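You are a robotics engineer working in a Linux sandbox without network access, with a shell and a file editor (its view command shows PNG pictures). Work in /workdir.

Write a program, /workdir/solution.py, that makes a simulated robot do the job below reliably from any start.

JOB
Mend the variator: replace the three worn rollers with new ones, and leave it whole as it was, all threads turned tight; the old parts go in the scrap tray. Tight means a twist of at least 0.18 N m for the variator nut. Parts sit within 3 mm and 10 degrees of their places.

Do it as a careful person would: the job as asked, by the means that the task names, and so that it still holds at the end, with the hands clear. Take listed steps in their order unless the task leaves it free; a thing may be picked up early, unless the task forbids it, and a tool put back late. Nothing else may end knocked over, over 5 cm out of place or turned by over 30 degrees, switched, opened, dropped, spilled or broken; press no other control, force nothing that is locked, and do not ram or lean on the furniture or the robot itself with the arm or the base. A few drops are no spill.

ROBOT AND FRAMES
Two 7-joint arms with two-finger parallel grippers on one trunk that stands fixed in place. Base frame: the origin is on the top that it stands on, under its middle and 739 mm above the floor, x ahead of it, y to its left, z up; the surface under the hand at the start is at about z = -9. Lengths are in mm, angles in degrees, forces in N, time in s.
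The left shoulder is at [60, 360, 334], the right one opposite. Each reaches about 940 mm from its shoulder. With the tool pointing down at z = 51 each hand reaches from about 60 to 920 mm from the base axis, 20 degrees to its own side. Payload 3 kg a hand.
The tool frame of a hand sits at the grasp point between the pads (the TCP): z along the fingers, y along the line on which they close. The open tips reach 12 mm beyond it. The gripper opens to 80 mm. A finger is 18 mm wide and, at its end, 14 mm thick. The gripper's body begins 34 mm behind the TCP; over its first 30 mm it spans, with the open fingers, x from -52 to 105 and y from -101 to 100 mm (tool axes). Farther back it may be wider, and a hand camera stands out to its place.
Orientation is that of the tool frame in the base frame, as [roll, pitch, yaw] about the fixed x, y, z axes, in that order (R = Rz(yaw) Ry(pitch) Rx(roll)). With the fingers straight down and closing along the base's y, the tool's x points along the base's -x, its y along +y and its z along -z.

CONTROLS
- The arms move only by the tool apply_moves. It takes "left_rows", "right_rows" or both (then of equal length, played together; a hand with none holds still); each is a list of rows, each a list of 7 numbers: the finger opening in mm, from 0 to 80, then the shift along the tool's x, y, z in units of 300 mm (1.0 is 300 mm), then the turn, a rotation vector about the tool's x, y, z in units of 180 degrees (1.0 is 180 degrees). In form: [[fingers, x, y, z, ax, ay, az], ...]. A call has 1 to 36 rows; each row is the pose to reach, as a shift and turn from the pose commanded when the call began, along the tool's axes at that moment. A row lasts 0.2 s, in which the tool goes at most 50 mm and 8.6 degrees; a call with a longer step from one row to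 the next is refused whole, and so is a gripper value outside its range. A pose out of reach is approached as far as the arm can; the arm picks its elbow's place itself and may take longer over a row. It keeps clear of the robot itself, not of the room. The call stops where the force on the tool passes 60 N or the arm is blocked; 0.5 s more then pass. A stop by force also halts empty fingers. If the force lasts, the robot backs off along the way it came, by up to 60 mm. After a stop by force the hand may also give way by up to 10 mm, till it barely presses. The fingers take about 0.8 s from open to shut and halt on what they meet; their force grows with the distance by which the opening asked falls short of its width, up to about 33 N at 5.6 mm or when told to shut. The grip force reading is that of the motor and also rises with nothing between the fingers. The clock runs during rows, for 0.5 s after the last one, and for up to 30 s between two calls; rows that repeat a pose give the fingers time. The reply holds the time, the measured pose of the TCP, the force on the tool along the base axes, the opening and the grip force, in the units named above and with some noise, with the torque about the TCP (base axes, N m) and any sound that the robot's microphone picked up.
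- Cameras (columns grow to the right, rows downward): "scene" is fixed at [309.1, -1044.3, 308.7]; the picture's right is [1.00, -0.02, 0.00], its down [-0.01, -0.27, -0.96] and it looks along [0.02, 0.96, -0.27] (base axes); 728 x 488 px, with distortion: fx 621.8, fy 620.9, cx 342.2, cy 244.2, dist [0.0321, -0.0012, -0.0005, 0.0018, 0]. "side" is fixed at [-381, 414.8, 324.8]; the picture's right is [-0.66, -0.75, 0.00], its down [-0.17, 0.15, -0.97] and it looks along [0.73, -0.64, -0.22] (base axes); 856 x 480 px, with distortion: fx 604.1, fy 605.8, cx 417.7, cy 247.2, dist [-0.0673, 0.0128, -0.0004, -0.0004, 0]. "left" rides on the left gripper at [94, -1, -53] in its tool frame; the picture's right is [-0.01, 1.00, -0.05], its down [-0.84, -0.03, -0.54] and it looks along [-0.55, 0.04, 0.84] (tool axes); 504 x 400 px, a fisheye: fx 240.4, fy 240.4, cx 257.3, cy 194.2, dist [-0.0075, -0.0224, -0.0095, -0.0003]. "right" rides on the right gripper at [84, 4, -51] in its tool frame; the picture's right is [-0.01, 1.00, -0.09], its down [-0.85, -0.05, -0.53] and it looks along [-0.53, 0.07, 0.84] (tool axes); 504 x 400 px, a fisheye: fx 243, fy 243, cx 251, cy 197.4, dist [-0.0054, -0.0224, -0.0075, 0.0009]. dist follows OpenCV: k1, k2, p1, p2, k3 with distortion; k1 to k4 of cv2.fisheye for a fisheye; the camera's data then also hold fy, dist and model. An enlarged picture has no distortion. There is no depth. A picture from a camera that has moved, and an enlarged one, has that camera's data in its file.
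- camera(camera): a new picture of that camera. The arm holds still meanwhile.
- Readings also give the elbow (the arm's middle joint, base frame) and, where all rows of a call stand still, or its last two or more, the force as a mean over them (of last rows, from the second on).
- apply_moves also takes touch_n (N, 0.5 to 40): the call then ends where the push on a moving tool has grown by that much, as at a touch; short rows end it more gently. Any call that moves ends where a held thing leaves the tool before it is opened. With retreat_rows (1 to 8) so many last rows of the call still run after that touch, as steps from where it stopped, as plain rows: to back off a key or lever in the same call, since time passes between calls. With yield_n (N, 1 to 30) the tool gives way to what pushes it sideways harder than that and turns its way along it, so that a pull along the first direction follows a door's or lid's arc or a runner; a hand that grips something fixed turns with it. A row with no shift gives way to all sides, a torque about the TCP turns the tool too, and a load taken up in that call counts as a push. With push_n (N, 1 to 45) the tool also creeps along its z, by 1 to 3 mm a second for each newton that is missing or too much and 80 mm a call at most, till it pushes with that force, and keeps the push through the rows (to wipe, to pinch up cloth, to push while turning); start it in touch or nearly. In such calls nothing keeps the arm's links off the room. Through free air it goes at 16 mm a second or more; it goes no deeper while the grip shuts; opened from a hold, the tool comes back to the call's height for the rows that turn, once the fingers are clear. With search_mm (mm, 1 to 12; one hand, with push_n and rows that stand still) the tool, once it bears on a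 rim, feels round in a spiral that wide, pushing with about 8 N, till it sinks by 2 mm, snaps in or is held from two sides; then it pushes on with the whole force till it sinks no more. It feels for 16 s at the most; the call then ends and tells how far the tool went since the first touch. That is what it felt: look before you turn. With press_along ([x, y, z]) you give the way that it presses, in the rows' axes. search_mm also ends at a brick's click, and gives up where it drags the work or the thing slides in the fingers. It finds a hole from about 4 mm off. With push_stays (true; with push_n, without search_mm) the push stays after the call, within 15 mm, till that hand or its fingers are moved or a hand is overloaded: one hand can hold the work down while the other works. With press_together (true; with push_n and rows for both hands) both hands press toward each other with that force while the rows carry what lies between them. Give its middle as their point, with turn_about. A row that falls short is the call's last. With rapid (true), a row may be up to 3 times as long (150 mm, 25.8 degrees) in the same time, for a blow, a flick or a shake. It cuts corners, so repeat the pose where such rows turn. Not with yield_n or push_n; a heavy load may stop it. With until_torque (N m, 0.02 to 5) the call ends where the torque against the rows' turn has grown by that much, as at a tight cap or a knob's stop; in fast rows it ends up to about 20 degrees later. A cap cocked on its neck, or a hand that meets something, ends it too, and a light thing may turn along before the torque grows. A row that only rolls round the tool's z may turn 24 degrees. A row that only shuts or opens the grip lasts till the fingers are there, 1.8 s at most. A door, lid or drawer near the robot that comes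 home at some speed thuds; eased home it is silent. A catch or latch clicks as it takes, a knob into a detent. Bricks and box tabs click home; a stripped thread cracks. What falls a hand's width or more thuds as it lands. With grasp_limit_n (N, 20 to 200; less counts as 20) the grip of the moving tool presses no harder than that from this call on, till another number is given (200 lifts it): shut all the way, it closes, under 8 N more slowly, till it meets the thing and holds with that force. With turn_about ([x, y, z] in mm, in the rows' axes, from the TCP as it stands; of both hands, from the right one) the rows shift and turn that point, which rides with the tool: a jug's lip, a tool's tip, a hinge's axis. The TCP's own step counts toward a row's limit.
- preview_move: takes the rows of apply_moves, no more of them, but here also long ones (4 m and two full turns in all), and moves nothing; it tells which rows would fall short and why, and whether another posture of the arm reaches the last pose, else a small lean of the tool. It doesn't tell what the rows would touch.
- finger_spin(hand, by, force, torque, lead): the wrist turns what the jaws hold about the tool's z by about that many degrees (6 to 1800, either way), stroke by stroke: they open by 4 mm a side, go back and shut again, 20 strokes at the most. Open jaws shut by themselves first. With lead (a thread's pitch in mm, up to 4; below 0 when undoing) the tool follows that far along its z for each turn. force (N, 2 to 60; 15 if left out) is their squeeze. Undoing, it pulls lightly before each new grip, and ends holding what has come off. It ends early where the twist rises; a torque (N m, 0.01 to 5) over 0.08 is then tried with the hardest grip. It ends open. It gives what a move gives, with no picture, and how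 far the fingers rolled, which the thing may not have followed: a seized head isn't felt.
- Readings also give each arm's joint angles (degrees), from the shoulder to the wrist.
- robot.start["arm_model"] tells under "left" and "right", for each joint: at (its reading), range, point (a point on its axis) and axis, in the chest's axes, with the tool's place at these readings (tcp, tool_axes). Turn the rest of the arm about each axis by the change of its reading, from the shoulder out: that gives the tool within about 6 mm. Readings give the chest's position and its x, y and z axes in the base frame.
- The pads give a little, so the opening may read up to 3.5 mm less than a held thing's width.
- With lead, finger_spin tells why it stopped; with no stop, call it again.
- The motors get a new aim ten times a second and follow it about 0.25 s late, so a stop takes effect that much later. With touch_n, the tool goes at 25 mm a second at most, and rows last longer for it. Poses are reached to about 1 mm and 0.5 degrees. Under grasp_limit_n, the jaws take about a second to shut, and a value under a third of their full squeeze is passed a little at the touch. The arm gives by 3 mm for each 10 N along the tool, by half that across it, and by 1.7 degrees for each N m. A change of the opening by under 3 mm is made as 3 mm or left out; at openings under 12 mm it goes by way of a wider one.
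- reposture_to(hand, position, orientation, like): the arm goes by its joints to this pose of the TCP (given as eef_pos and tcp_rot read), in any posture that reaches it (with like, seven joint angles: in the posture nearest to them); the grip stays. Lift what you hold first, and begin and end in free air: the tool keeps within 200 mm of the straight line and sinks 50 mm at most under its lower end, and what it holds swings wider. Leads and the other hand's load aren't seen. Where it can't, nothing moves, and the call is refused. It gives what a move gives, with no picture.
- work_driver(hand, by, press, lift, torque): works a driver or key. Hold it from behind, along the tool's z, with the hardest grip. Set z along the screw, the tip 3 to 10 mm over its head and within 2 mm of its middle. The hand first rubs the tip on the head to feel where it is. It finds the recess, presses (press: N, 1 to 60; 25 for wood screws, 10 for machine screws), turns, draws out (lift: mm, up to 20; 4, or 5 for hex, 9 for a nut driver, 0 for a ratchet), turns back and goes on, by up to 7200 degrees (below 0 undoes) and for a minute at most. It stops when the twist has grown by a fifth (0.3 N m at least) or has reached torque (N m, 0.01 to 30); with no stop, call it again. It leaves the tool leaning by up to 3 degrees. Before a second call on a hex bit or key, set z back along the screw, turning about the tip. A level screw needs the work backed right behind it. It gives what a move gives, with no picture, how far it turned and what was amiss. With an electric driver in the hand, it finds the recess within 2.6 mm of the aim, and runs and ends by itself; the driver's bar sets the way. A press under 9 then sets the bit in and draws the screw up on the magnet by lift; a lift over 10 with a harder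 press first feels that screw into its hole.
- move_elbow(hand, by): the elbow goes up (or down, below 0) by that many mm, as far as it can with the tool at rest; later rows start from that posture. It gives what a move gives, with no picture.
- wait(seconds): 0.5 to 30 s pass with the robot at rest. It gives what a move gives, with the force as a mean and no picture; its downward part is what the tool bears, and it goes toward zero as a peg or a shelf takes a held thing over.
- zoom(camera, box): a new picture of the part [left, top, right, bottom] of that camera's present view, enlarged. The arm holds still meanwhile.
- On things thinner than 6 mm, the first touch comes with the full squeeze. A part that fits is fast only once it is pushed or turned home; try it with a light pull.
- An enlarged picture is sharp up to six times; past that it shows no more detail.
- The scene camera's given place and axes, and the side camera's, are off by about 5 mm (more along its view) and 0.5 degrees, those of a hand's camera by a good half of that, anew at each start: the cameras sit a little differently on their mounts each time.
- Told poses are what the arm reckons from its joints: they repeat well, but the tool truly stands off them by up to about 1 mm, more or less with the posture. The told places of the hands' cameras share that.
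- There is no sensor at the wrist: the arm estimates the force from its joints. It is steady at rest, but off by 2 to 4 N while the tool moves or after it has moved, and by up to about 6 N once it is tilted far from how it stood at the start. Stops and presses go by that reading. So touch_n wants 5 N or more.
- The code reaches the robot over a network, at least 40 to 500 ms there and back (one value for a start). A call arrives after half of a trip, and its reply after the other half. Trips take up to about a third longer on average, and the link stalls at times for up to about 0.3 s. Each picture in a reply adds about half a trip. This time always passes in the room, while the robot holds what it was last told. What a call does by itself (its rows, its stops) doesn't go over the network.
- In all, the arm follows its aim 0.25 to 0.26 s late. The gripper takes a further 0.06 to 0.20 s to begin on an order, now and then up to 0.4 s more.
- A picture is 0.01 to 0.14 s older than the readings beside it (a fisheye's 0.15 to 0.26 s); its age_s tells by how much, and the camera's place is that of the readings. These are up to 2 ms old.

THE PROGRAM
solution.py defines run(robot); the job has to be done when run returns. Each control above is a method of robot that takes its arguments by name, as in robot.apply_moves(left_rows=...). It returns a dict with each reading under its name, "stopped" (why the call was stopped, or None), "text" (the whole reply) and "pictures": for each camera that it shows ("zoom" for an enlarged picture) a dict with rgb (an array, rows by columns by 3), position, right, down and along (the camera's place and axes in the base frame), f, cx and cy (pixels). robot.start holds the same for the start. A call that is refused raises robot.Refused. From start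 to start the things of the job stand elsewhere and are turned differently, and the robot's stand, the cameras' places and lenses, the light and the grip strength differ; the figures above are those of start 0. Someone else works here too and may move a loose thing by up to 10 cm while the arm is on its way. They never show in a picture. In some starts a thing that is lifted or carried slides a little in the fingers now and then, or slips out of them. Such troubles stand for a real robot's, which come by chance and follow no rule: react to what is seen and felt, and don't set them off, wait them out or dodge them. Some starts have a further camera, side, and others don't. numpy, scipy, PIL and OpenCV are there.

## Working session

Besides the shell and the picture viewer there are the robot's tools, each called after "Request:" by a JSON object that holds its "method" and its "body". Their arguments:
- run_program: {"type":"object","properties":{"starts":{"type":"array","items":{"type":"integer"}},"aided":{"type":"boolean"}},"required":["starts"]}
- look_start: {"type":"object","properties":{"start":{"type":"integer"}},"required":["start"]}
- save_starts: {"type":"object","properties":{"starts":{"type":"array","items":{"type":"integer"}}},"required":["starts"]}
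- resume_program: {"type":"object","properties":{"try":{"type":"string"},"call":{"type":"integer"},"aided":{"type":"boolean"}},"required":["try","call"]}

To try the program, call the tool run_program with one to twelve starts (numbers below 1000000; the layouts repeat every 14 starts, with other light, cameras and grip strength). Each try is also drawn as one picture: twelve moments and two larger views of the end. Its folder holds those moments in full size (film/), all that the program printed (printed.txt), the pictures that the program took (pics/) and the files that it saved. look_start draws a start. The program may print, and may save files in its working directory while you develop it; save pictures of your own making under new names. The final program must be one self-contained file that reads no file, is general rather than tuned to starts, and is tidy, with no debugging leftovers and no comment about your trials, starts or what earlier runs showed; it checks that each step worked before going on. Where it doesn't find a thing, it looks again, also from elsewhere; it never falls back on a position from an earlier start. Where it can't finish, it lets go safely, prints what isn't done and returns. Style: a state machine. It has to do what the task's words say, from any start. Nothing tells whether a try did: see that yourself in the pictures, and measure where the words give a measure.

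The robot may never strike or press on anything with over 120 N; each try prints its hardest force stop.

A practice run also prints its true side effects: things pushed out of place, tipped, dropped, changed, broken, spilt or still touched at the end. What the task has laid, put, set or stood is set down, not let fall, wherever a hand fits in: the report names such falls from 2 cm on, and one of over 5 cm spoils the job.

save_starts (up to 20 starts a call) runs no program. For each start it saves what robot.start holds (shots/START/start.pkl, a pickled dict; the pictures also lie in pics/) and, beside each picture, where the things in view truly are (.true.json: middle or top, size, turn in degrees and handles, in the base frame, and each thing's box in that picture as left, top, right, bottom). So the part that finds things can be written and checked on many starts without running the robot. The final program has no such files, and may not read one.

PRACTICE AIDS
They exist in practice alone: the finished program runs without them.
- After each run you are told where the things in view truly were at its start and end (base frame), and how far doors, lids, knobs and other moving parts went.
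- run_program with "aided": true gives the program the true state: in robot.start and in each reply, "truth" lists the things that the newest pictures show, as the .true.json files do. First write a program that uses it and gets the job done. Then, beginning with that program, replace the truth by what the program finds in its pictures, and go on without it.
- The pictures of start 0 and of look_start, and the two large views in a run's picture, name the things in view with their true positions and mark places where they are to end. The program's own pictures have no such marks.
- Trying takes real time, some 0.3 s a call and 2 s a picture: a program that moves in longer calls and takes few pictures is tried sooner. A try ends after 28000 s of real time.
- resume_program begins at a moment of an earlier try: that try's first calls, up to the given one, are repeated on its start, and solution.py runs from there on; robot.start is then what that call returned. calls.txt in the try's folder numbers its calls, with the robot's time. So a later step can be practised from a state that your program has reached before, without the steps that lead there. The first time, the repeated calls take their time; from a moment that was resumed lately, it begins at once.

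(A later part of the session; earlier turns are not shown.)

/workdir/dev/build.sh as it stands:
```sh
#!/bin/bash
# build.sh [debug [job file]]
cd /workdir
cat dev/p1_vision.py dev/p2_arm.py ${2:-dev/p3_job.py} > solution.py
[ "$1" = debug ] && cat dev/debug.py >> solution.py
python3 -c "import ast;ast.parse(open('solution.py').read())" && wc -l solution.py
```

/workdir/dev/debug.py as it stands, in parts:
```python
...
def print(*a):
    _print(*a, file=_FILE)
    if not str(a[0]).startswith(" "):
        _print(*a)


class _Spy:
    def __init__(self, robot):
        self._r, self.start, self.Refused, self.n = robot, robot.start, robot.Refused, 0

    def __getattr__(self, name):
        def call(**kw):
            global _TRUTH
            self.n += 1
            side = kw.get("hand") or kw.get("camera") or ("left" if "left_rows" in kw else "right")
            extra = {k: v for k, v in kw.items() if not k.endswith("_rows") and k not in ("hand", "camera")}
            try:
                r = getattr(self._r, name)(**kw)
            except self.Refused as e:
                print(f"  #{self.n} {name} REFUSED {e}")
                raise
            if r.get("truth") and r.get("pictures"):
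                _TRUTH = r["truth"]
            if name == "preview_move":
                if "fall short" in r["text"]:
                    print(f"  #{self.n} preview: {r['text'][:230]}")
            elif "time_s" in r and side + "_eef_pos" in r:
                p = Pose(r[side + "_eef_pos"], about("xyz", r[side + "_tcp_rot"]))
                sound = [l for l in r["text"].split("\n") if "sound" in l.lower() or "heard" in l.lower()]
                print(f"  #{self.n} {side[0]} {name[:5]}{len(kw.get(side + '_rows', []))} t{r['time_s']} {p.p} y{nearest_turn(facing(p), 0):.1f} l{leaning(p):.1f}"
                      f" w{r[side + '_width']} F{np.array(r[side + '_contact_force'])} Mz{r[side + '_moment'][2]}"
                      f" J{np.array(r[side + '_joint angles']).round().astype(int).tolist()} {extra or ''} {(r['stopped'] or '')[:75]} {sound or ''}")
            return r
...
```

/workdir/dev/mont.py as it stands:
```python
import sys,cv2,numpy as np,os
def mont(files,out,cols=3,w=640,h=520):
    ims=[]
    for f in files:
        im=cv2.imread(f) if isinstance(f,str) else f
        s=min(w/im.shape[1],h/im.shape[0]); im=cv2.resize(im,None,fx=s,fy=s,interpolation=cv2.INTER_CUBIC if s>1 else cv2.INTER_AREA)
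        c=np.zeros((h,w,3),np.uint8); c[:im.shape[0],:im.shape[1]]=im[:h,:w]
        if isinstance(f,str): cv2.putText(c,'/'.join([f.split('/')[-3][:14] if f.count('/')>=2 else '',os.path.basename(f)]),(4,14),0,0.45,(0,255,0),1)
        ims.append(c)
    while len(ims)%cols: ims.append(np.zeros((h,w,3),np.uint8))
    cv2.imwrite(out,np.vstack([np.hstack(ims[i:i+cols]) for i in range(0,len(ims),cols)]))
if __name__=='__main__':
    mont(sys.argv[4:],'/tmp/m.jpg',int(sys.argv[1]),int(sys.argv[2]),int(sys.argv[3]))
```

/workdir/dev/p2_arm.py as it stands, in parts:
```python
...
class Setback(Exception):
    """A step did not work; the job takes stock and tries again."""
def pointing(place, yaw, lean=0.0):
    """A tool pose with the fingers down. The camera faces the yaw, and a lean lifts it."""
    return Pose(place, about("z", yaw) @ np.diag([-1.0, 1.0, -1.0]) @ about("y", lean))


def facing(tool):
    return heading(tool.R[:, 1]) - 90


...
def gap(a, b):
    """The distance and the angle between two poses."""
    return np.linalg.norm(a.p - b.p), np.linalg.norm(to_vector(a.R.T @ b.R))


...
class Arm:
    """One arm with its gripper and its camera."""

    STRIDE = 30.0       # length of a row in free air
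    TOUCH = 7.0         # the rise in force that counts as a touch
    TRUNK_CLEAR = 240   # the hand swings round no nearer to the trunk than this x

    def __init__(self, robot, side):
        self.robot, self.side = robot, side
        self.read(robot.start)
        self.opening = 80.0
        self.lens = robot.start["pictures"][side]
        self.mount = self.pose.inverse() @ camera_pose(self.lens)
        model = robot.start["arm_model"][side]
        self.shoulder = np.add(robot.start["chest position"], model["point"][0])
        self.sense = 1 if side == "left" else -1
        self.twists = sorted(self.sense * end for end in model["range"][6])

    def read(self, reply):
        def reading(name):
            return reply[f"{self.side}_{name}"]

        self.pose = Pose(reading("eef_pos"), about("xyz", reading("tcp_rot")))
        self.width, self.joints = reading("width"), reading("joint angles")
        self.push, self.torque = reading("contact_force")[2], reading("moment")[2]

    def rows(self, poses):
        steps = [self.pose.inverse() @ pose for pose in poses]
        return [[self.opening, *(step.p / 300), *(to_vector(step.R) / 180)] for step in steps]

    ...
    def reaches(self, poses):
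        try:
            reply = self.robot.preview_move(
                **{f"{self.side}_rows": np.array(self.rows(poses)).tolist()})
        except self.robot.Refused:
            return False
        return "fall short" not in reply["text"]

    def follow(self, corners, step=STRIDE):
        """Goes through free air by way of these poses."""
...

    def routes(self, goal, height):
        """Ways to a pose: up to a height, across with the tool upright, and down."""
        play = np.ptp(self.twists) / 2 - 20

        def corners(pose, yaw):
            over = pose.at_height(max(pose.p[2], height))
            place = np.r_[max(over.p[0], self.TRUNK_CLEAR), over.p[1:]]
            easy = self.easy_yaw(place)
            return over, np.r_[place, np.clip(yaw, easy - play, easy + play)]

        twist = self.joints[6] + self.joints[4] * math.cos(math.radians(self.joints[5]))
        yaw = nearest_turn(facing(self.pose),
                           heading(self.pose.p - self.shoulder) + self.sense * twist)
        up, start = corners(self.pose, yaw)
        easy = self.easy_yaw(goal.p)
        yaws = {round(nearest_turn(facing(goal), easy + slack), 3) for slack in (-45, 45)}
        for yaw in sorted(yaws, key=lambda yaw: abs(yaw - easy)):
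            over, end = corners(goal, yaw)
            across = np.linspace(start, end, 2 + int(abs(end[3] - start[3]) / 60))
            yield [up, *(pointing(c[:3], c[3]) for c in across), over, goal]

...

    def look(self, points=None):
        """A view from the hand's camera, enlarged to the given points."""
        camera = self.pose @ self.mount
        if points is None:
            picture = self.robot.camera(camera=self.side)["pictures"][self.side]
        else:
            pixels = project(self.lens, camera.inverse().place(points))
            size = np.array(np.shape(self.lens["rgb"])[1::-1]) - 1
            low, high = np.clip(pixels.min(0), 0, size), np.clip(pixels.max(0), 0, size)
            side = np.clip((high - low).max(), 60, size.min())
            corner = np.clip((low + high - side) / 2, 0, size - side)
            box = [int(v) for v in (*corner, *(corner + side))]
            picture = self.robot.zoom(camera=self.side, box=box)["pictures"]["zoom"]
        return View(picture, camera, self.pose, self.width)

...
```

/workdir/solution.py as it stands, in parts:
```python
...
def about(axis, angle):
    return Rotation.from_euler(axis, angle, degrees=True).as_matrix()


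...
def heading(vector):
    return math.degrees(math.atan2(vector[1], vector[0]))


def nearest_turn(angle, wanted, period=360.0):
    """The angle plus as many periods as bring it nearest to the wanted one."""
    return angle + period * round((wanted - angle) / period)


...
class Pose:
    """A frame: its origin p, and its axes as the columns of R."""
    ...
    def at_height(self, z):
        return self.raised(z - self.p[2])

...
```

```bash
cd /workdir && for s in 7 10 11; do echo == $s; grep "preview\|SEAT\|TRAY\|ROLLER\|repos\|SETBACK" runs/011_start$s/log.txt | sed 's/left hand would fall short: //; s/posture reaches the last pose from here//; s/posture of the arm reaches the last pose//; s/(1 is at the shoulder)//; s/degrees//' | cut -c1-170 | head -34; done; tail -4 runs/011_start7/log.txt | cut -c1-200
```

```text
== 7
  #22 preview: row 4, 5, 6 (row 4: the arm would meet the other arm; short by 0.0 mm and 21.0 ; no clear ; it does with the tool turned by [-19.0, 23.0, 0.0] degrees abou
  #24 reposture_to REFUSED it found no way there; nothing moved
SETBACK the left arm does not reach [ 220. -248.  220.]
== 10
  #32 preview: row 6, 7, 8, 9 (row 6: joint 7 at its end ; short by 2.0 mm and 83.0 ; another )
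  #34 l repos0 t61.6 [ 380.4 -190.6  195. ] y-32.2 l28.0 w17.8 F[1.2 0.8 2.3] Mz0.2 J[48, 41, 11, 78, 5, 88, 25] {'position': [380.1314697363588, -190.4210602038762, 195.
  SEAT 60 ok lean 28 [48.7, 45.8, 10.6, 79.5, 4.0, 80.8, 24.0]
  #37 preview: row 6, 7, 8, 9 (row 6: the arm is stretched; short by 63.0 mm and 305.0 ; no clear )
  #38 preview: row 6, 7, 9 (row 6: the arm is stretched; short by 63.0 mm and 305.0 ; no clear )
  #39 preview: row 6, 7 (row 6: the arm is stretched; short by 63.0 mm and 305.0 ; another )
  #40 preview: row 6, 7 (row 6: the arm is stretched; short by 63.0 mm and 305.0 ; another )
  #42 reposture_to REFUSED it found no way there; nothing moved
  #43 l repos0 t71.9 [ 397.4 -437.4  194.5] y112.9 l20.0 w17.8 F[ 1.8 -1.1  0.3] Mz-0.06 J[56, 68, 28, 41, -30, 55, -172] {'position': [397.5, -437.5, 195.0], 'orientatio
  #44 preview: row 2 (row 2: the arm is stretched; short by 30.0 mm and 0.0 ; no clear )
  #45 l repos0 t73.7 [ 397.2 -437.7  195. ] y112.9 l34.9 w17.8 F[ 2.8 -0.4 -0.1] Mz-0.19 J[47, 60, 31, 64, -43, 29, -159] {'position': [397.5, -437.5, 195.0], 'orientatio
  TRAY 60 ok lean 35 [50.4, 71.1, 26.3, 58.4, -45.7, 22.7, -157.2]
  #49 preview: row 2, 3, 6, 7, 8, 9, 10 (row 2: the arm is stretched; short by 1.0 mm and 17.0 ; another )
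  #50 preview: row 2, 3, 6, 7, 8, 9, 10 (row 2: the arm is stretched; short by 1.0 mm and 17.0 ; another )
  #52 l repos0 t84.0 [147.9  78.2 194.4] y11.9 l28.0 w17.8 F[0.1 2.  3.1] Mz0.07 J[3, -46, 59, 163, 62, 80, 26] {'position': [148.0, 78.0, 195.0], 'orientation': [179.999
  ROLLER 60 ok lean 28 [-20.1, -25.9, 90.1, 163.0, 73.8, 56.9, 15.7]
  #56 preview: row 6, 7, 8 (row 6: joint 7 at its end ; short by 9.0 mm and 54.0 ; another )
  SEAT 180 ok lean 28 [-57.5, -45.4, 114.0, 126.2, 96.2, 48.0, 80.0]
  #60 preview: row 5, 6, 7, 8, 9, 10 (row 5: the arm would meet the robot's body; short by 26.0 mm and 135.0 ; no clear )
  #61 preview: row 5, 6, 7, 8, 9, 10 (row 5: the arm would meet the robot's body; short by 26.0 mm and 135.0 ; no clear )
  #62 preview: row 5, 6, 7, 8, 9, 10 (row 5: the arm would meet the robot's body; short by 26.0 mm and 135.0 ; another )
  #63 preview: row 5, 6, 7, 8, 9, 10 (row 5: the arm would meet the robot's body; short by 26.0 mm and 135.0 ; another )
  #65 reposture_to REFUSED it found no way there; nothing moved
  #66 l repos0 t103.3 [ 398.2 -437.1  194.7] y112.9 l19.8 w17.8 F[2.1 0.3 0.4] Mz-0.1 J[-106, -84, 120, 13, 61, 70, -185] {'position': [397.5, -437.5, 195.0], 'orientatio
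  #67 preview: row 2 (row 2: the arm is stretched; short by 30.0 mm and 0.0 ; no clear )
  #68 reposture_to REFUSED it found no way there; nothing moved
  #69 reposture_to REFUSED it found no way there; nothing moved
TRAY SETBACK the left arm does not reach [ 398. -438.   90.]
  #70 preview: row 2, 3, 6, 7, 8, 9, 10 (row 2: the arm is stretched; short by 1.0 mm and 18.0 ; another )
  #71 preview: row 2, 3, 4, 5, 6 (row 2: the arm is stretched; short by 1.0 mm and 18.0 ; another )
  #72 preview: row 2, 3, 6, 7, 8, 9, 10 (row 2: the arm is stretched; short by 1.0 mm and 18.0 ; another )
  #73 preview: row 2, 3, 4, 5, 6 (row 2: the arm is stretched; short by 1.0 mm and 18.0 ; another )
  #75 l repos0 t112.6 [114.9 119.2 195.8] y25.0 l28.0 w17.8 F[1.5 1.8 1.2] Mz-0.01 J[-6, -99, 69, 174, 84, 126, 31] {'position': [113.0, 121.0, 195.0], 'orientation': [17
  #76 preview: row 1, 2 (row 1: joint 2, 4 at its end ; short by 104.0 mm and 0.0 ; another )
== 11
  #35 preview: row 6, 7, 8, 9 (row 6: joint 7 at its end ; short by 1.0 mm and 60.0 ; another )
  #37 l repos0 t73.3 [ 187.6 -149.   195.4] y-26.9 l28.0 w17.8 F[ 0.4  0.9 -0.3] Mz0.09 J[90, 19, -21, 114, 26, 72, 28] {'position': [187.40285525590593, -148.92866716846
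  SEAT 60 ok lean 28 [89.6, 26.9, -20.5, 115.1, 30.5, 65.3, 23.2]
  #40 preview: row 6, 7, 8, 9 (row 6: joint 7 at its end ; short by 7.0 mm and 37.0 ; another )
  #41 preview: row 6, 7, 8, 9 (row 6: joint 7 at its end ; short by 7.0 mm and 37.0 ; another )
  #42 preview: row 6, 7, 8, 9 (row 6: joint 7 at its end ; short by 7.0 mm and 37.0 ; another )
  #43 preview: row 6, 7, 8, 9 (row 6: joint 7 at its end ; short by 7.0 mm and 37.0 ; another )
  #45 l repos0 t85.5 [ 357.5 -357.4  194.6] y112.5 l0.1 w17.8 F[ 0.4 -1.2  0.1] Mz0.2 J[66, 52, 2, 59, -2, 69, -179] {'position': [357.5, -357.5, 195.0], 'orientation': [
  TRAY 60 ok lean 0 [67.1, 60.2, 0.6, 59.9, -0.3, 59.8, -179.9]
  #49 preview: row 6, 7, 8, 9, 10 (row 6: joint 7 at its end ; short by 35.0 mm and 91.0 ; another )
  #50 preview: row 6, 7, 8, 9, 10 (row 6: joint 7 at its end ; short by 35.0 mm and 91.0 ; another )
  #52 l repos0 t97.4 [212.2 229.  195.1] y5.3 l27.9 w17.8 F[1.2 0.2 1. ] Mz0.07 J[-11, -48, 44, 171, 41, 83, 2] {'position': [212.0, 229.0, 195.0], 'orientation': [-180.0
  ROLLER 60 ok lean 28 [-23.8, -16.5, 64.0, 173.2, 46.3, 48.4, -0.7]
  #56 preview: row 2, 3, 5, 6, 7, 8 (row 2: joint 2, 4 at its end ; short by 14.0 mm and 15.0 ; another )
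  #57 preview: row 2, 3 (row 2: joint 2, 4 at its end ; short by 14.0 mm and 15.0 ; another )
  #59 l repos0 t107.6 [ 158.4 -104.3  194.5] y93.3 l28.0 w17.8 F[-0.1 -1.2 -0.6] Mz0.06 J[15, 18, 75, 133, 127, -20, 44] {'position': [158.52017032255148, -104.5482308421
  SEAT 180 ok lean 28 [71.9, 15.0, 14.4, 135.2, 128.7, -3.5, 48.6]
  #62 preview: row 5, 6, 7, 8, 9, 10 (row 5: the arm would meet the robot's body; short by 23.0 mm and 125.0 ; another )
  #63 preview: row 5, 6, 7, 8, 9, 10 (row 5: the arm would meet the robot's body; short by 23.0 mm and 125.0 ; another )
  #64 preview: row 5, 6, 7, 8, 9, 10 (row 5: the arm would meet the robot's body; short by 23.0 mm and 125.0 ; another )
  #65 preview: row 5, 6, 7, 8, 9, 10 (row 5: the arm would meet the robot's body; short by 23.0 mm and 125.0 ; another )
  #67 l repos0 t120.3 [ 357.1 -357.7  195. ] y112.7 l0.0 w17.8 F[-0.4 -0.2  1.1] Mz0.01 J[51, 56, 31, 58, -26, 72, -170] {'position': [357.5, -357.5, 195.0], 'orientation
  TRAY 180 ok lean 0 [51.2, 64.1, 28.5, 59.2, -29.0, 62.8, -169.0]
  #70 preview: row 6, 7, 8, 9, 10 (row 6: joint 7 at its end ; short by 31.0 mm and 87.0 ; another )
  #71 preview: row 6, 7, 8, 9, 10 (row 6: joint 7 at its end ; short by 31.0 mm and 87.0 ; another )
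  #73 l repos0 t131.6 [215.8 181.7 194.7] y5.1 l28.2 w17.8 F[ 1.   0.4 -0.2] Mz0.01 J[-6, -41, 46, 167, 43, 79, 9] {'position': [216.0, 182.0, 195.0], 'orientation': [-18
  ROLLER 180 ok lean 28 [-20.4, -9.9, 64.7, 169.0, 43.3, 45.0, 8.3]
  #77 preview: row 2, 4, 6, 7, 8 (row 2: joint 4 at its end ; short by 4.0 mm and 5.0 ; no clear ; it does with the tool turned by [-11.0, -7.0, -7.0
  #79 reposture_to REFUSED it found no way there; nothing moved
SEAT SETBACK the left arm does not reach [ 135. -152.  119.]
  #80 preview: row 6, 7, 8, 9, 10 (row 6: joint 7 at its end ; short by 25.0 mm and 69.0 ; another )
  #81 preview: row 6, 7, 8, 9, 10 (row 6: joint 7 at its end ; short by 25.0 mm and 69.0 ; another )
  #82 preview: row 6, 7, 8, 9, 10 (row 6: joint 7 at its end ; short by 25.0 mm and 69.0 ; another )
  #83 preview: row 6, 7, 8 (row 6: joint 7 at its end ; short by 25.0 mm and 69.0 ; another )
  #27 v7 m5 run<run score 0.77 at [ 210.2 -239.8  -10.2] off [-9.8  7.7  6.8] yaw -71.6 tilt 0.5 (0.2s)
 CAL [ 2.7 -1.6 -3.5] [-0.17, 0.21, 0.09] 0.9542 [ 216.7 -245.2    2.1] -71.73186541168583
  #28 l apply2 t42.0 [ 219.9 -247.4  130. ] y129.5 l0.1 w30.4 F[-0.1 -0.8  0.3] Mz-0.02 J[24, 49, 59, 106, -51, 56, -125]   
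  #29 l apply3 t43.1 [ 218.2 -247.1  117.9] y129.6 l0.1 w30.4 F[-0.2  0.6  0.8] Mz0.03 J[24, 50, 58, 106, -52, 55, -124]   
```

```bash
cd /workdir && python3 - <<'EOF'
p='dev/p2_arm.py'; s=open(p).read()
a=s.index('    def routes(self'); b=s.index('    def look(self')
s=s[:a]+'''    def swing(self, pose, twist, swivel=0.0):
        """Goes to a pose by the joints, with about this twist of the wrist and of the upper arm."""
        azimuth = heading(pose.p - self.shoulder)
        twist = np.clip(twist, self.twists[0] + 45, self.twists[1] - 45)
        like = [-self.sense * azimuth - swivel, 10, swivel, 120, 0, 55, self.sense * twist]
        try:
            self.read(self.robot.reposture_to(
                hand=self.side, position=pose.p.tolist(), like=[float(angle) for angle in like],
                orientation=Rotation.from_matrix(pose.R).as_euler("xyz", True).tolist()))
        except self.robot.Refused:
            return False
        return max(gap(self.pose, pose)) < 5

    def approach(self, pose, height):
        """The way from the arm's free space to a pose, by way of a point at a height over it."""
        return [Pose(np.clip(pose.p, *self.space), pose.R),
                pose.at_height(max(pose.p[2], height)), pose]

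    def travel(self, options, height):
        """Goes to the first pose of the first option whose poses are all in reach."""
        self.follow(self.approach(self.pose, self.headroom)[1::-1])
        self.headroom = height
        for swivel, option in itertools.product((0, -35, 35), options):
            stage, *route = self.approach(option[0], height)
            twist = facing(stage) - heading(option[0].p - self.shoulder)
            for twist in dict.fromkeys(nearest_turn(twist, np.mean(self.twists) + slack)
                                       for slack in (0, -45, 45)):
                if self.swing(stage, twist, swivel) and self.reaches(route + option[1:]):
                    self.follow(route)
                    return option
        raise Setback(f"the {self.side} arm does not reach {options[0][0].p.round()}")

'''+s[b:]
s=s.replace('''    TRUNK_CLEAR = 240   # the hand swings round no nearer to the trunk than this x
''','')
s=s.replace('''    def __init__(self, robot, side):
        self.robot, self.side = robot, side
''','''    def __init__(self, robot, side, space):
        self.robot, self.side, self.space = robot, side, space
        self.headroom = 380.0
''')
open(p,'w').write(s)
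p='dev/debug.py'; s=open(p).read()
s=s.replace('''k not in ("hand", "camera")''','''k not in ("hand", "camera", "position", "orientation", "like")''')
s=s.replace('''{r['text'][:230]}''','''{r['text'].split('short: ')[1].replace('(1 is at the shoulder)', '').split(' posture')[0][:130]}''')
open(p,'w').write(s)
EOF
cat > dev/x_reach.py <<'EOF'


def run(robot):
    L = Arm(robot, "left", ((290, -200, 190), (370, 120, 400)))
    R = Arm(robot, "right", ((330, -640, 200), (400, -400, 460)))
    R.travel([[pointing((300, -640, 450), 0)]], 380)
    L.travel([[pointing((330, -100, 190), -100)]], 190)
    spots = [(221,-129),(376,-170),(303,-273),(310,-182),(221,-147),(217,-245),(188,-124),(160,-135),(280,-88),(368,-235),(250,-215),(290,-235)]
    print("      " + " ".join(f"{x:4d}{y:5d}" for x, y in spots))
    def code(poses):
        t = robot.preview_move(left_rows=np.array(L.rows(poses)).tolist())["text"]
        if "fall short" not in t: return "."
        row = t.split("(row ")[1][0]
        return ("S" if "stretched" in t else "A" if "other arm" in t else "B" if "body" in t else "J" + t.split("joint ")[1][0] if "joint" in t else "?") + ":" + row
    for park in (None, -100, -135):
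        if park:
            a = math.radians(park)
            print("PARK", park, R.swing(pointing((60 + 340 * math.cos(a), -360 + 340 * math.sin(a), 520), park), 0), R.joints)
        for az in range(-180, 180, 30):
            d = about("z", az)[:, 0] * 29
            stage = pointing((290, -180, 190), az, 28)
            twist = nearest_turn(az + 70, -45)
            ok = L.swing(stage, twist)
            print(f"{az:5d} " + " ".join(f"{code([pointing(d + (x, y, z), az, 28) for z in (115, 52)]):>9s}" for x, y in spots), ok, np.array(L.joints).round().astype(int))
EOF
dev/build.sh debug dev/x_reach.py; sed -i 's/print(f"{az:5d} "/print(f"|{az:4d} "/; s/print("      " + /print("|     " + /' solution.py
```

```text
750 solution.py
```

Request:
{"method": "run_program", "body": {"starts": [0], "aided": true}}

```text
start 0: the program ran to its end; ended at 163 s after 478 calls; force stops 0; side effects: none; picture: runs/012_start0/film.png
truly, at the start (base frame, mm): variator pulley middle [221.0, -129.0, 37.0], turned -48.0 degrees; cream roller middle [242.0, -152.0, 35.0], turned -48.0 degrees; cream roller middle [243.0, 121.0, 9.0], turned -177.0 degrees; cream roller middle [227.0, 211.0, 9.0], turned -3.0 degrees; cream roller middle [228.0, 159.0, 9.0], turned -160.0 degrees; ramp plate middle [221.0, -129.0, 50.0], turned -48.0 degrees; starter gear middle [221.0, -129.0, 63.0], turned -48.0 degrees; thick washer middle [221.0, -129.0, 69.0], turned -48.0 degrees; variator nut middle [221.0, -129.0, 76.0], turned -48.0 degrees; worn roller middle [211.0, -159.0, 35.0], turned -108.0 degrees; scrap tray top [370.0, -458.0, -6.0], turned -103.0 degrees; red towel middle [646.0, -456.0, 11.0], its own corners [[659.0, -456.0, -8.0], [536.0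, -414.0, -6.0], [621.0, -529.0, -5.0], [717.0, -460.0, -9.0]], 20% lying open; variator leaflet middle [610.0, -95.0, 118.0], turned -78.0 degrees; scrap tray middle [370.0, -458.0, 7.0], turned -103.0 degrees; black rag middle [530.0, 188.0, 8.0], its own corners [[580.0, 234.0, 3.0], [536.0, 219.0, -9.0], [564.0, 198.0, 15.0], [577.0, 185.0, -9.0]], 23% lying open; blue roller board middle [329.0, 138.0, 0.0], turned -76.0 degrees
truly, at the end (base frame, mm): variator pulley middle [221.0, -129.0, 37.0], turned -48.0 degrees; cream roller middle [242.0, -152.0, 35.0], turned -48.0 degrees; cream roller middle [243.0, 121.0, 9.0], turned -177.0 degrees; cream roller middle [227.0, 211.0, 9.0], turned -3.0 degrees; cream roller middle [228.0, 159.0, 9.0], turned -160.0 degrees; ramp plate middle [221.0, -129.0, 50.0], turned -48.0 degrees; starter gear middle [221.0, -129.0, 63.0], turned -48.0 degrees; thick washer middle [221.0, -129.0, 69.0], turned -48.0 degrees; variator nut middle [221.0, -129.0, 76.0], turned -48.0 degrees; worn roller middle [211.0, -159.0, 35.0], turned -108.0 degrees; scrap tray top [370.0, -458.0, -6.0], turned -103.0 degrees; variator leaflet middle [610.0, -95.0, 118.0], turned -78.0 degrees; scrap tray middle [370.0, -458.0, 7.0], turned -103.0 degrees; blue roller board middle [329.0, 138.0, 0.0], turned -76.0 degrees
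        .         .         .         .         .         .         .         .         .         .         .         . True [  -5   36   65  131  -59   17 -166]
| 120         .         .         .         .         .         .         .         .         .         .         .         . True [  43   14   19  134  -46    6 -136]
| 150         .         .         .         .         .       B:1         .         .         .         .         .         . True [  98   15  -32  132  -35   16 -109]
PARK -135 True [-130.9, -38.2, -2.8, 126.6, -1.6, 91.4, 1.9]
|-180         .         .         .         .         .       A:1         .         .         .         .       B:2         . True [103  18 -33 125 -30  35 -83]
|-150         .         .       A:1         .         .       A:1         .       A:1         .         .       A:1       A:1 False [103  18 -33 125 -30  35 -83]
|-120       A:1         .       A:1         .       A:1       A:1       A:1       A:1         .         .       A:1       A:1 True [ 78  27  -5 102 -19  72 -38]
| -90         .         .       A:1         .         .       A:1       A:1       A:1         .         .         .         . False [ 78  27  -5 102 -19  72 -38]
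| -60         .         .       S:1         .         .       B:1         .         .         .         .         .         . True [65 32  1 91  2 84  6]
| -30         .         .         .         .         .         .         .         .         .         .         .         . True [53 30 11 96 10 78 30]
|   0         .         .         .         .         .         .         .         .         .         .         .         . True [ 46  25  15 107  20  64  50]
|  30         .         .         .         .         .         .         .         .         .         .         .         . True [ 40  19  22 119  29  47  70]
|  60         .         .         .         .         .         .         .         .         .         .         .         . True [ 32  16  33 128  34  27  94]
|  90         .         .         .         .         .         .         .         .         .         .         .         . True [  -5   35   65  131  -58   16 -167]
| 120         .         .         .         .         .         .         .         .         .         .         .         . True [  43   14   19  134  -46    7 -135]
| 150         .         .         .         .         .       B:1         .         .         .         .         .         . True [  98   15  -32  132  -36   16 -108]
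```

```bash
cd /workdir && head -26 runs/012_start0/printed.txt | sed 's/     \([ A-Z]\)/ \1/g' | cut -c1-200; grep "repos" runs/012_start0/log.txt | sed -n 1,16p | cut -c1-200
```

```text
|  221 -129  376 -170  303 -273  310 -182  221 -147  217 -245  188 -124  160 -135  280  -88  368 -235  250 -215  290 -235
|-180     .     .   A:1     .     .   A:1     .     .     .     .   A:1   A:1 True [ 85  16 -14 124 -39  38 -78]
|-150   A:1     .   A:1   A:1   A:1   A:1   A:1   A:1     .   A:1   A:1   A:1 False [ 85  16 -14 124 -39  38 -78]
|-120   A:1     .   A:1   A:1   A:1   A:1   A:1   A:1     .   A:1   A:1   A:1 False [ 85  16 -14 124 -39  38 -78]
| -90   A:1     .   A:1   A:1   A:1   A:1   A:1   A:1     .   A:1   A:1   A:1 False [ 85  16 -14 124 -39  38 -78]
| -60     .     .   S:1     .     .   A:1     .     .     .     .     .     . True [65 33  1 91  2 84  5]
| -30     .     .     .     .     .     .     .     .     .     .     .     . True [54 30 10 96 10 78 29]
|   0     .     .     .     .     .     .     .     .     .     .     .     . True [ 46  25  16 107  20  64  50]
|  30     .     .     .     .     .     .     .     .     .     .     .     . True [ 40  19  22 119  30  47  70]
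|  60     .     .     .     .     .     .     .     .     .     .     .     . True [ 32  16  34 128  34  26  93]
|  90     .     .     .     .     .     .     .     .     .     .     .     . True [  -5   36   65  131  -59   17 -166]
| 120     .     .     .     .     .     .     .     .     .     .     .     . True [  42   14   20  134  -45    7 -136]
| 150     .     .     .     .     .   B:1     .     .     .     .     .     . True [  98   15  -32  132  -36   16 -108]
PARK -100 True [-96.9, -38.1, -2.1, 126.4, -1.3, 91.6, 1.3]
|-180     .     .   A:1     .     .   A:1     .     .     .     .   B:2     . True [103  18 -32 124 -31  35 -83]
|-150   A:1     .   A:1   A:1   A:1   A:1   A:1   A:1     .   A:1   A:1   A:1 True [ 90  22 -18 113 -25  56 -61]
|-120   A:1     .   A:1   A:1   A:1   A:1   A:1   A:1     .     .   A:1   A:1 True [ 78  27  -6 102 -19  72 -38]
| -90     .     .   A:1     .   A:1   A:1   A:1   A:1     .     .   A:1   A:1 True [ 76  32  -7  93  -6  82 -19]
| -60     .     .   S:1     .     .   B:1     .     .     .     .     .     . True [65 33  1 91  2 84  6]
| -30     .     .     .     .     .     .     .     .     .     .     .     . True [54 30 10 97 10 78 30]
|   0     .     .     .     .     .     .     .     .     .     .     .     . True [ 46  25  15 107  20  65  50]
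|  30     .     .     .     .     .     .     .     .     .     .     .     . True [ 40  19  22 119  30  47  70]
|  60     .     .     .     .     .     .     .     .     .     .     .     . True [ 32  16  34 128  35  26  93]
|  90     .     .     .     .     .     .     .     .     .     .     .     . True [  -5   36   65  131  -59   17 -166]
| 120     .     .     .     .     .     .     .     .     .     .     .     . True [  43   14   19  134  -46    6 -136]
| 150     .     .     .     .     .   B:1     .     .     .     .     .     . True [  98   15  -32  132  -35   16 -109]
  #2 r repos0 t5.2 [ 330.  -640.4  450.2] y0.1 l-0.2 w80.0 F[-1.6  0.4 -0.6] Mz-0.14 J[-44, -31, -2, 132, -1, 79, -46]   
  #6 l repos0 t12.6 [ 330.  -100.2  189.3] y-100.1 l0.2 w80.0 F[ 0.8  0.8 -0.5] Mz0.08 J[58, 9, 2, 130, -1, 41, -40]   
  #9 l repos0 t15.8 [ 289.8 -180.2  189.8] y179.9 l28.3 w80.0 F[-0.9  1.1 -1.1] Mz0.07 J[85, 16, -14, 124, -39, 38, -78]   
  #22 reposture_to REFUSED it found no way there; nothing moved
  #35 reposture_to REFUSED it found no way there; nothing moved
  #48 reposture_to REFUSED it found no way there; nothing moved
  #61 l repos0 t27.3 [ 289.9 -180.2  189.6] y-59.9 l28.0 w80.0 F[ 1.8  2.5 -1.3] Mz0.22 J[65, 33, 1, 91, 2, 84, 5]   
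  #74 l repos0 t30.8 [ 289.9 -180.1  190. ] y-30.0 l27.9 w80.0 F[1.5 0.9 0.6] Mz0.04 J[54, 30, 10, 96, 10, 78, 29]   
  #87 l repos0 t34.2 [ 290.2 -180.4  190.2] y0.2 l28.1 w80.0 F[ 1.2  3.1 -0.3] Mz0.15 J[46, 25, 16, 107, 20, 64, 50]   
  #100 l repos0 t37.6 [ 290.6 -179.8  189.9] y30.4 l28.1 w80.0 F[ 0.   1.  -0.5] Mz-0.06 J[40, 19, 22, 119, 30, 47, 70]   
  #113 l repos0 t41.2 [ 290.1 -180.1  189.5] y60.2 l28.2 w80.0 F[ 0.4  1.8 -1.9] Mz0.09 J[32, 16, 34, 128, 34, 26, 93]   
  #126 l repos0 t50.2 [ 289.6 -180.4  189.9] y90.1 l28.0 w80.0 F[-1.4  1.1 -0.2] Mz0.0 J[-5, 36, 65, 131, -59, 17, -166]   
  #139 l repos0 t54.5 [ 289.3 -180.2  189.6] y119.9 l27.8 w80.0 F[-2.1 -1.  -0.9] Mz0.02 J[42, 14, 20, 134, -45, 7, -136]   
  #152 l repos0 t59.2 [ 290.5 -180.3  190.2] y150.0 l28.1 w80.0 F[-0.3  1.5 -0.8] Mz-0.1 J[98, 15, -32, 132, -36, 16, -108]   
  #165 r repos0 t63.6 [   1.  -695.   520.4] y-99.9 l-0.1 w80.0 F[-0.7 -1.1 -0.4] Mz-0.16 J[-97, -38, -2, 126, -1, 92, 1]   
  #166 l repos0 t65.1 [ 290.1 -180.2  189.4] y-179.9 l28.1 w80.0 F[-0.8  1.1 -1.9] Mz-0.06 J[103, 18, -32, 124, -31, 35, -83]   
```

View /workdir/runs/012_start0/film.png

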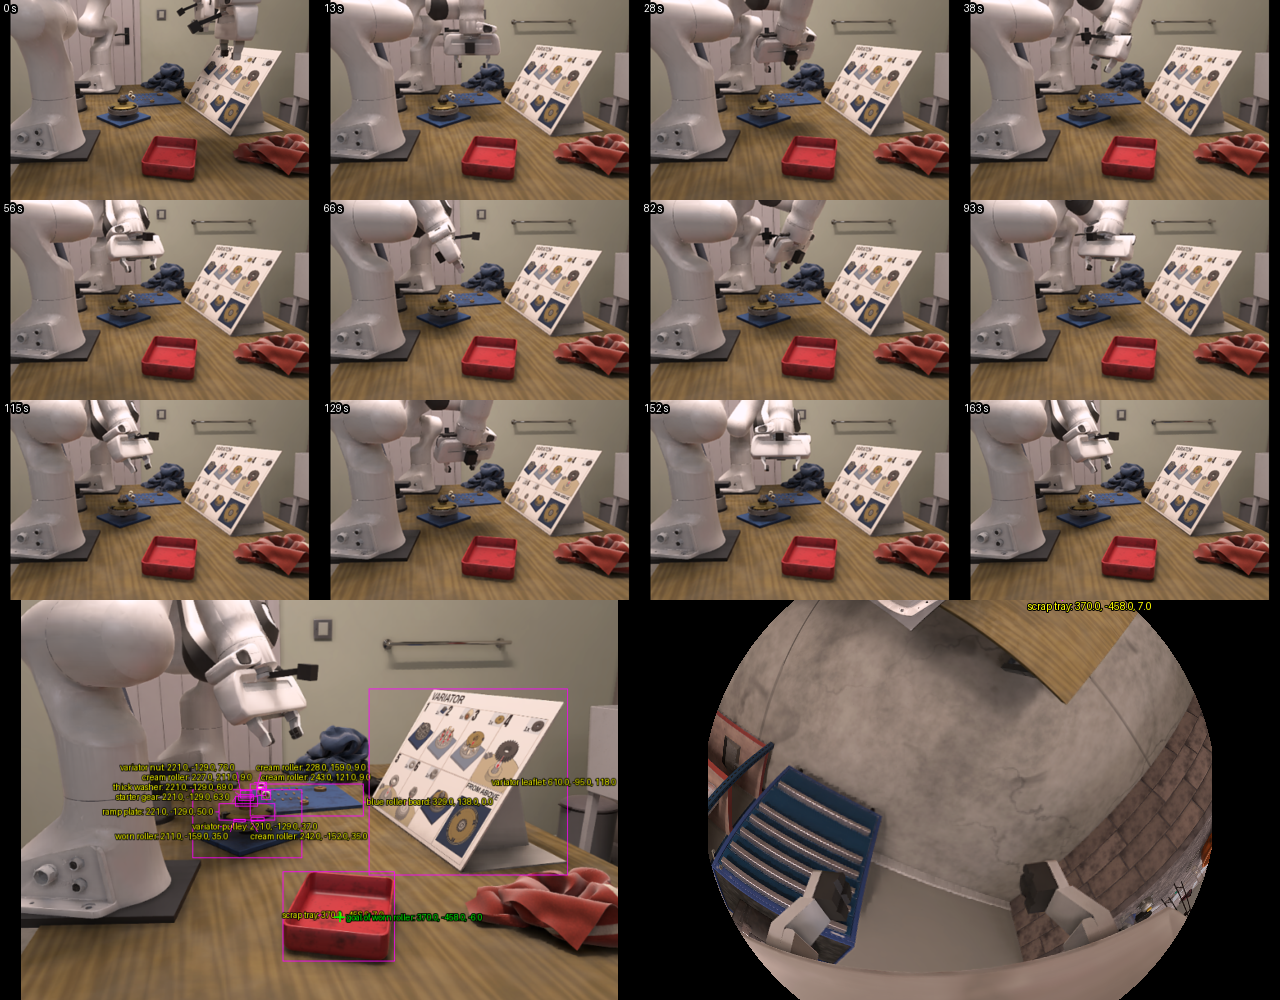

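```bash
cd /workdir && cat > dev/x_reach.py <<'EOF'


def run(robot):
    L = Arm(robot, "left", ((290, -200, 190), (370, 120, 400)))
    R = Arm(robot, "right", ((330, -680, 200), (520, -400, 600)))
    R.travel([[pointing((500, -670, 550), -35)]], 380)
    L.travel([[pointing((330, -100, 190), -100)]], 190)
    spots = [(221,-129),(303,-273),(221,-147),(217,-245),(188,-124),(160,-135),(250,-215),(290,-235),(200,-120),(260,-180)]
    print("|     " + " ".join(f"{x},{y}" for x, y in spots))
    def code(poses):
        t = robot.preview_move(left_rows=np.array(L.rows(poses)).tolist())["text"]
        if "fall short" not in t: return "."
        row = t.split("(row ")[1][0]
        return ("S" if "stretched" in t else "A" if "other arm" in t else "B" if "body" in t else "J" + t.split("joint ")[1][0] if "joint" in t else "?") + row + ":" + t.split("short by ")[1].split(".")[0]
    for park in (None, -80, -125):
        if park:
            a = math.radians(park)
            R.swing(pointing((60 + 530 * math.cos(a), -360 + 530 * math.sin(a), 550), park), 0)
        print("PARK", park, R.joints)
        for az in (-210, -180, -150, -120, -90, -60):
            d = about("z", az)[:, 0] * 29
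            stage = pointing((300, -160, 190), az, 28)
            twist = nearest_turn(az + 70, -45)
            ok = L.swing(stage, twist)
            print(f"|{az:4d} " + " ".join(f"{code([pointing(d + (x, y, z), az, 28) for z in (115, 52)]):>7s}" for x, y in spots), ok)
EOF
dev/build.sh debug dev/x_reach.py; python3 dev/mont.py 5 400 318 $(for i in 0 1 2 3 4 5 6 7 8 9 10 11 12 13 16; do echo shots/$i/pics/000_right.png; done)
```

```text
751 solution.py
```

Request:
{"method": "run_program", "body": {"starts": [0], "aided": true}}

```text
start 0: the program ran to its end; ended at 81 s after 208 calls; force stops 0; side effects: none; picture: runs/013_start0/film.png
truly, at the start (base frame, mm): variator pulley middle [221.0, -129.0, 37.0], turned -48.0 degrees; cream roller middle [242.0, -152.0, 35.0], turned -48.0 degrees; cream roller middle [243.0, 121.0, 9.0], turned -177.0 degrees; cream roller middle [227.0, 211.0, 9.0], turned -3.0 degrees; cream roller middle [228.0, 159.0, 9.0], turned -160.0 degrees; ramp plate middle [221.0, -129.0, 50.0], turned -48.0 degrees; starter gear middle [221.0, -129.0, 63.0], turned -48.0 degrees; thick washer middle [221.0, -129.0, 69.0], turned -48.0 degrees; variator nut middle [221.0, -129.0, 76.0], turned -48.0 degrees; worn roller middle [211.0, -159.0, 35.0], turned -108.0 degrees; scrap tray top [370.0, -458.0, -6.0], turned -103.0 degrees; red towel middle [646.0, -456.0, 11.0], its own corners [[659.0, -456.0, -8.0], [536.0, -414.0, -6.0], [621.0, -529.0, -5.0], [717.0, -460.0, -9.0]], 20% lying open; variator leaflet middle [610.0, -95.0, 118.0], turned -78.0 degrees; scrap tray middle [370.0, -458.0, 7.0], turned -103.0 degrees; black rag middle [530.0, 188.0, 8.0], its own corners [[580.0, 234.0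, 3.0], [536.0, 219.0, -9.0], [564.0, 198.0, 15.0], [577.0, 185.0, -9.0]], 23% lying open; blue roller board middle [329.0, 138.0, 0.0], turned -76.0 degrees
truly, at the end (base frame, mm): variator pulley middle [221.0, -129.0, 37.0], turned -48.0 degrees; cream roller middle [242.0, -152.0, 35.0], turned -48.0 degrees; cream roller middle [243.0, 121.0, 9.0], turned -177.0 degrees; cream roller middle [227.0, 211.0, 9.0], turned -3.0 degrees; cream roller middle [228.0, 159.0, 9.0], turned -160.0 degrees; ramp plate middle [221.0, -129.0, 50.0], turned -48.0 degrees; starter gear middle [221.0, -129.0, 63.0], turned -48.0 degrees; thick washer middle [221.0, -129.0, 69.0], turned -48.0 degrees; variator nut middle [221.0, -129.0, 76.0], turned -48.0 degrees; worn roller middle [211.0, -159.0, 35.0], turned -108.0 degrees; scrap tray top [370.0, -458.0, -6.0], turned -103.0 degrees; variator leaflet middle [610.0, -95.0, 118.0], turned -78.0 degrees; blue roller board middle [329.0, 138.0, 0.0], turned -76.0 degrees; scrap tray middle [370.0, -458.0, 7.0], turned -103.0 degrees
|     221,-129 303,-273 221,-147 217,-245 188,-124 160,-135 250,-215 290,-235 200,-120 260,-180
PARK None [-18.6, -2.1, -16.1, 88.8, -0.5, 93.2, 0.1]
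|-210       .       .       .   B1:22       .       .       .       .       .       . True
|-180       .   A1:75       .  A1:103       .       .   A1:60   A1:52       .   A1:13 True
|-150   A1:92  A1:106   A1:95  A1:137  A1:121  A1:148   A1:98   A1:85  A1:110   A1:75 True
|-120   A1:60   A1:79   A1:64  A1:103   A1:92  A1:118   A1:53   A1:53   A1:80   A1:33 True
| -90       .       .       .   A1:70   A1:20   A1:48   A1:20       .       .       . True
| -60       .    S1:7       .   B1:13       .       .       .       .       .       . True
PARK -80 [-77.0, -3.4, -2.8, 90.4, -0.3, 93.2, 0.1]
|-210       .       .       .   B1:22       .       .       .       .       .       . True
|-180       .   A1:50       .   A1:20       .       .   B2:18    A1:5       .       . True
|-150       .  A1:111       .  A1:125       .       .   A1:84   A1:82       .   A1:52 True
|-120   A1:78  A1:113   A1:84  A1:134  A1:105  A1:132   A1:96   A1:88   A1:92   A1:69 True
| -90   A1:12   A1:61   A1:24   A1:70   A1:45   A1:78   A1:21   A1:22   A1:30       . True
| -60       .    S1:7       .   A1:13       .       .       .       .       .       . True
PARK -125 [-113.7, -3.7, -10.7, 90.8, -0.7, 92.8, 0.5]
|-210       .       .       .   B1:20       .       .       .       .       .       . True
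|-180       .       .       .   A1:11       .       .   B2:17       .       .       . True
|-150       .   A1:67       .   A1:77       .       .   A1:34   A1:36       .       . True
|-120       .   A1:72    A1:6  A1:102       .   A1:46   A1:61   A1:51       .   A1:26 True
| -90       .   A1:20       .   A1:50       .   A1:12       .       .       .       . True
| -60       .    S1:7       .    B1:8       .       .       .       .       .       . True
```

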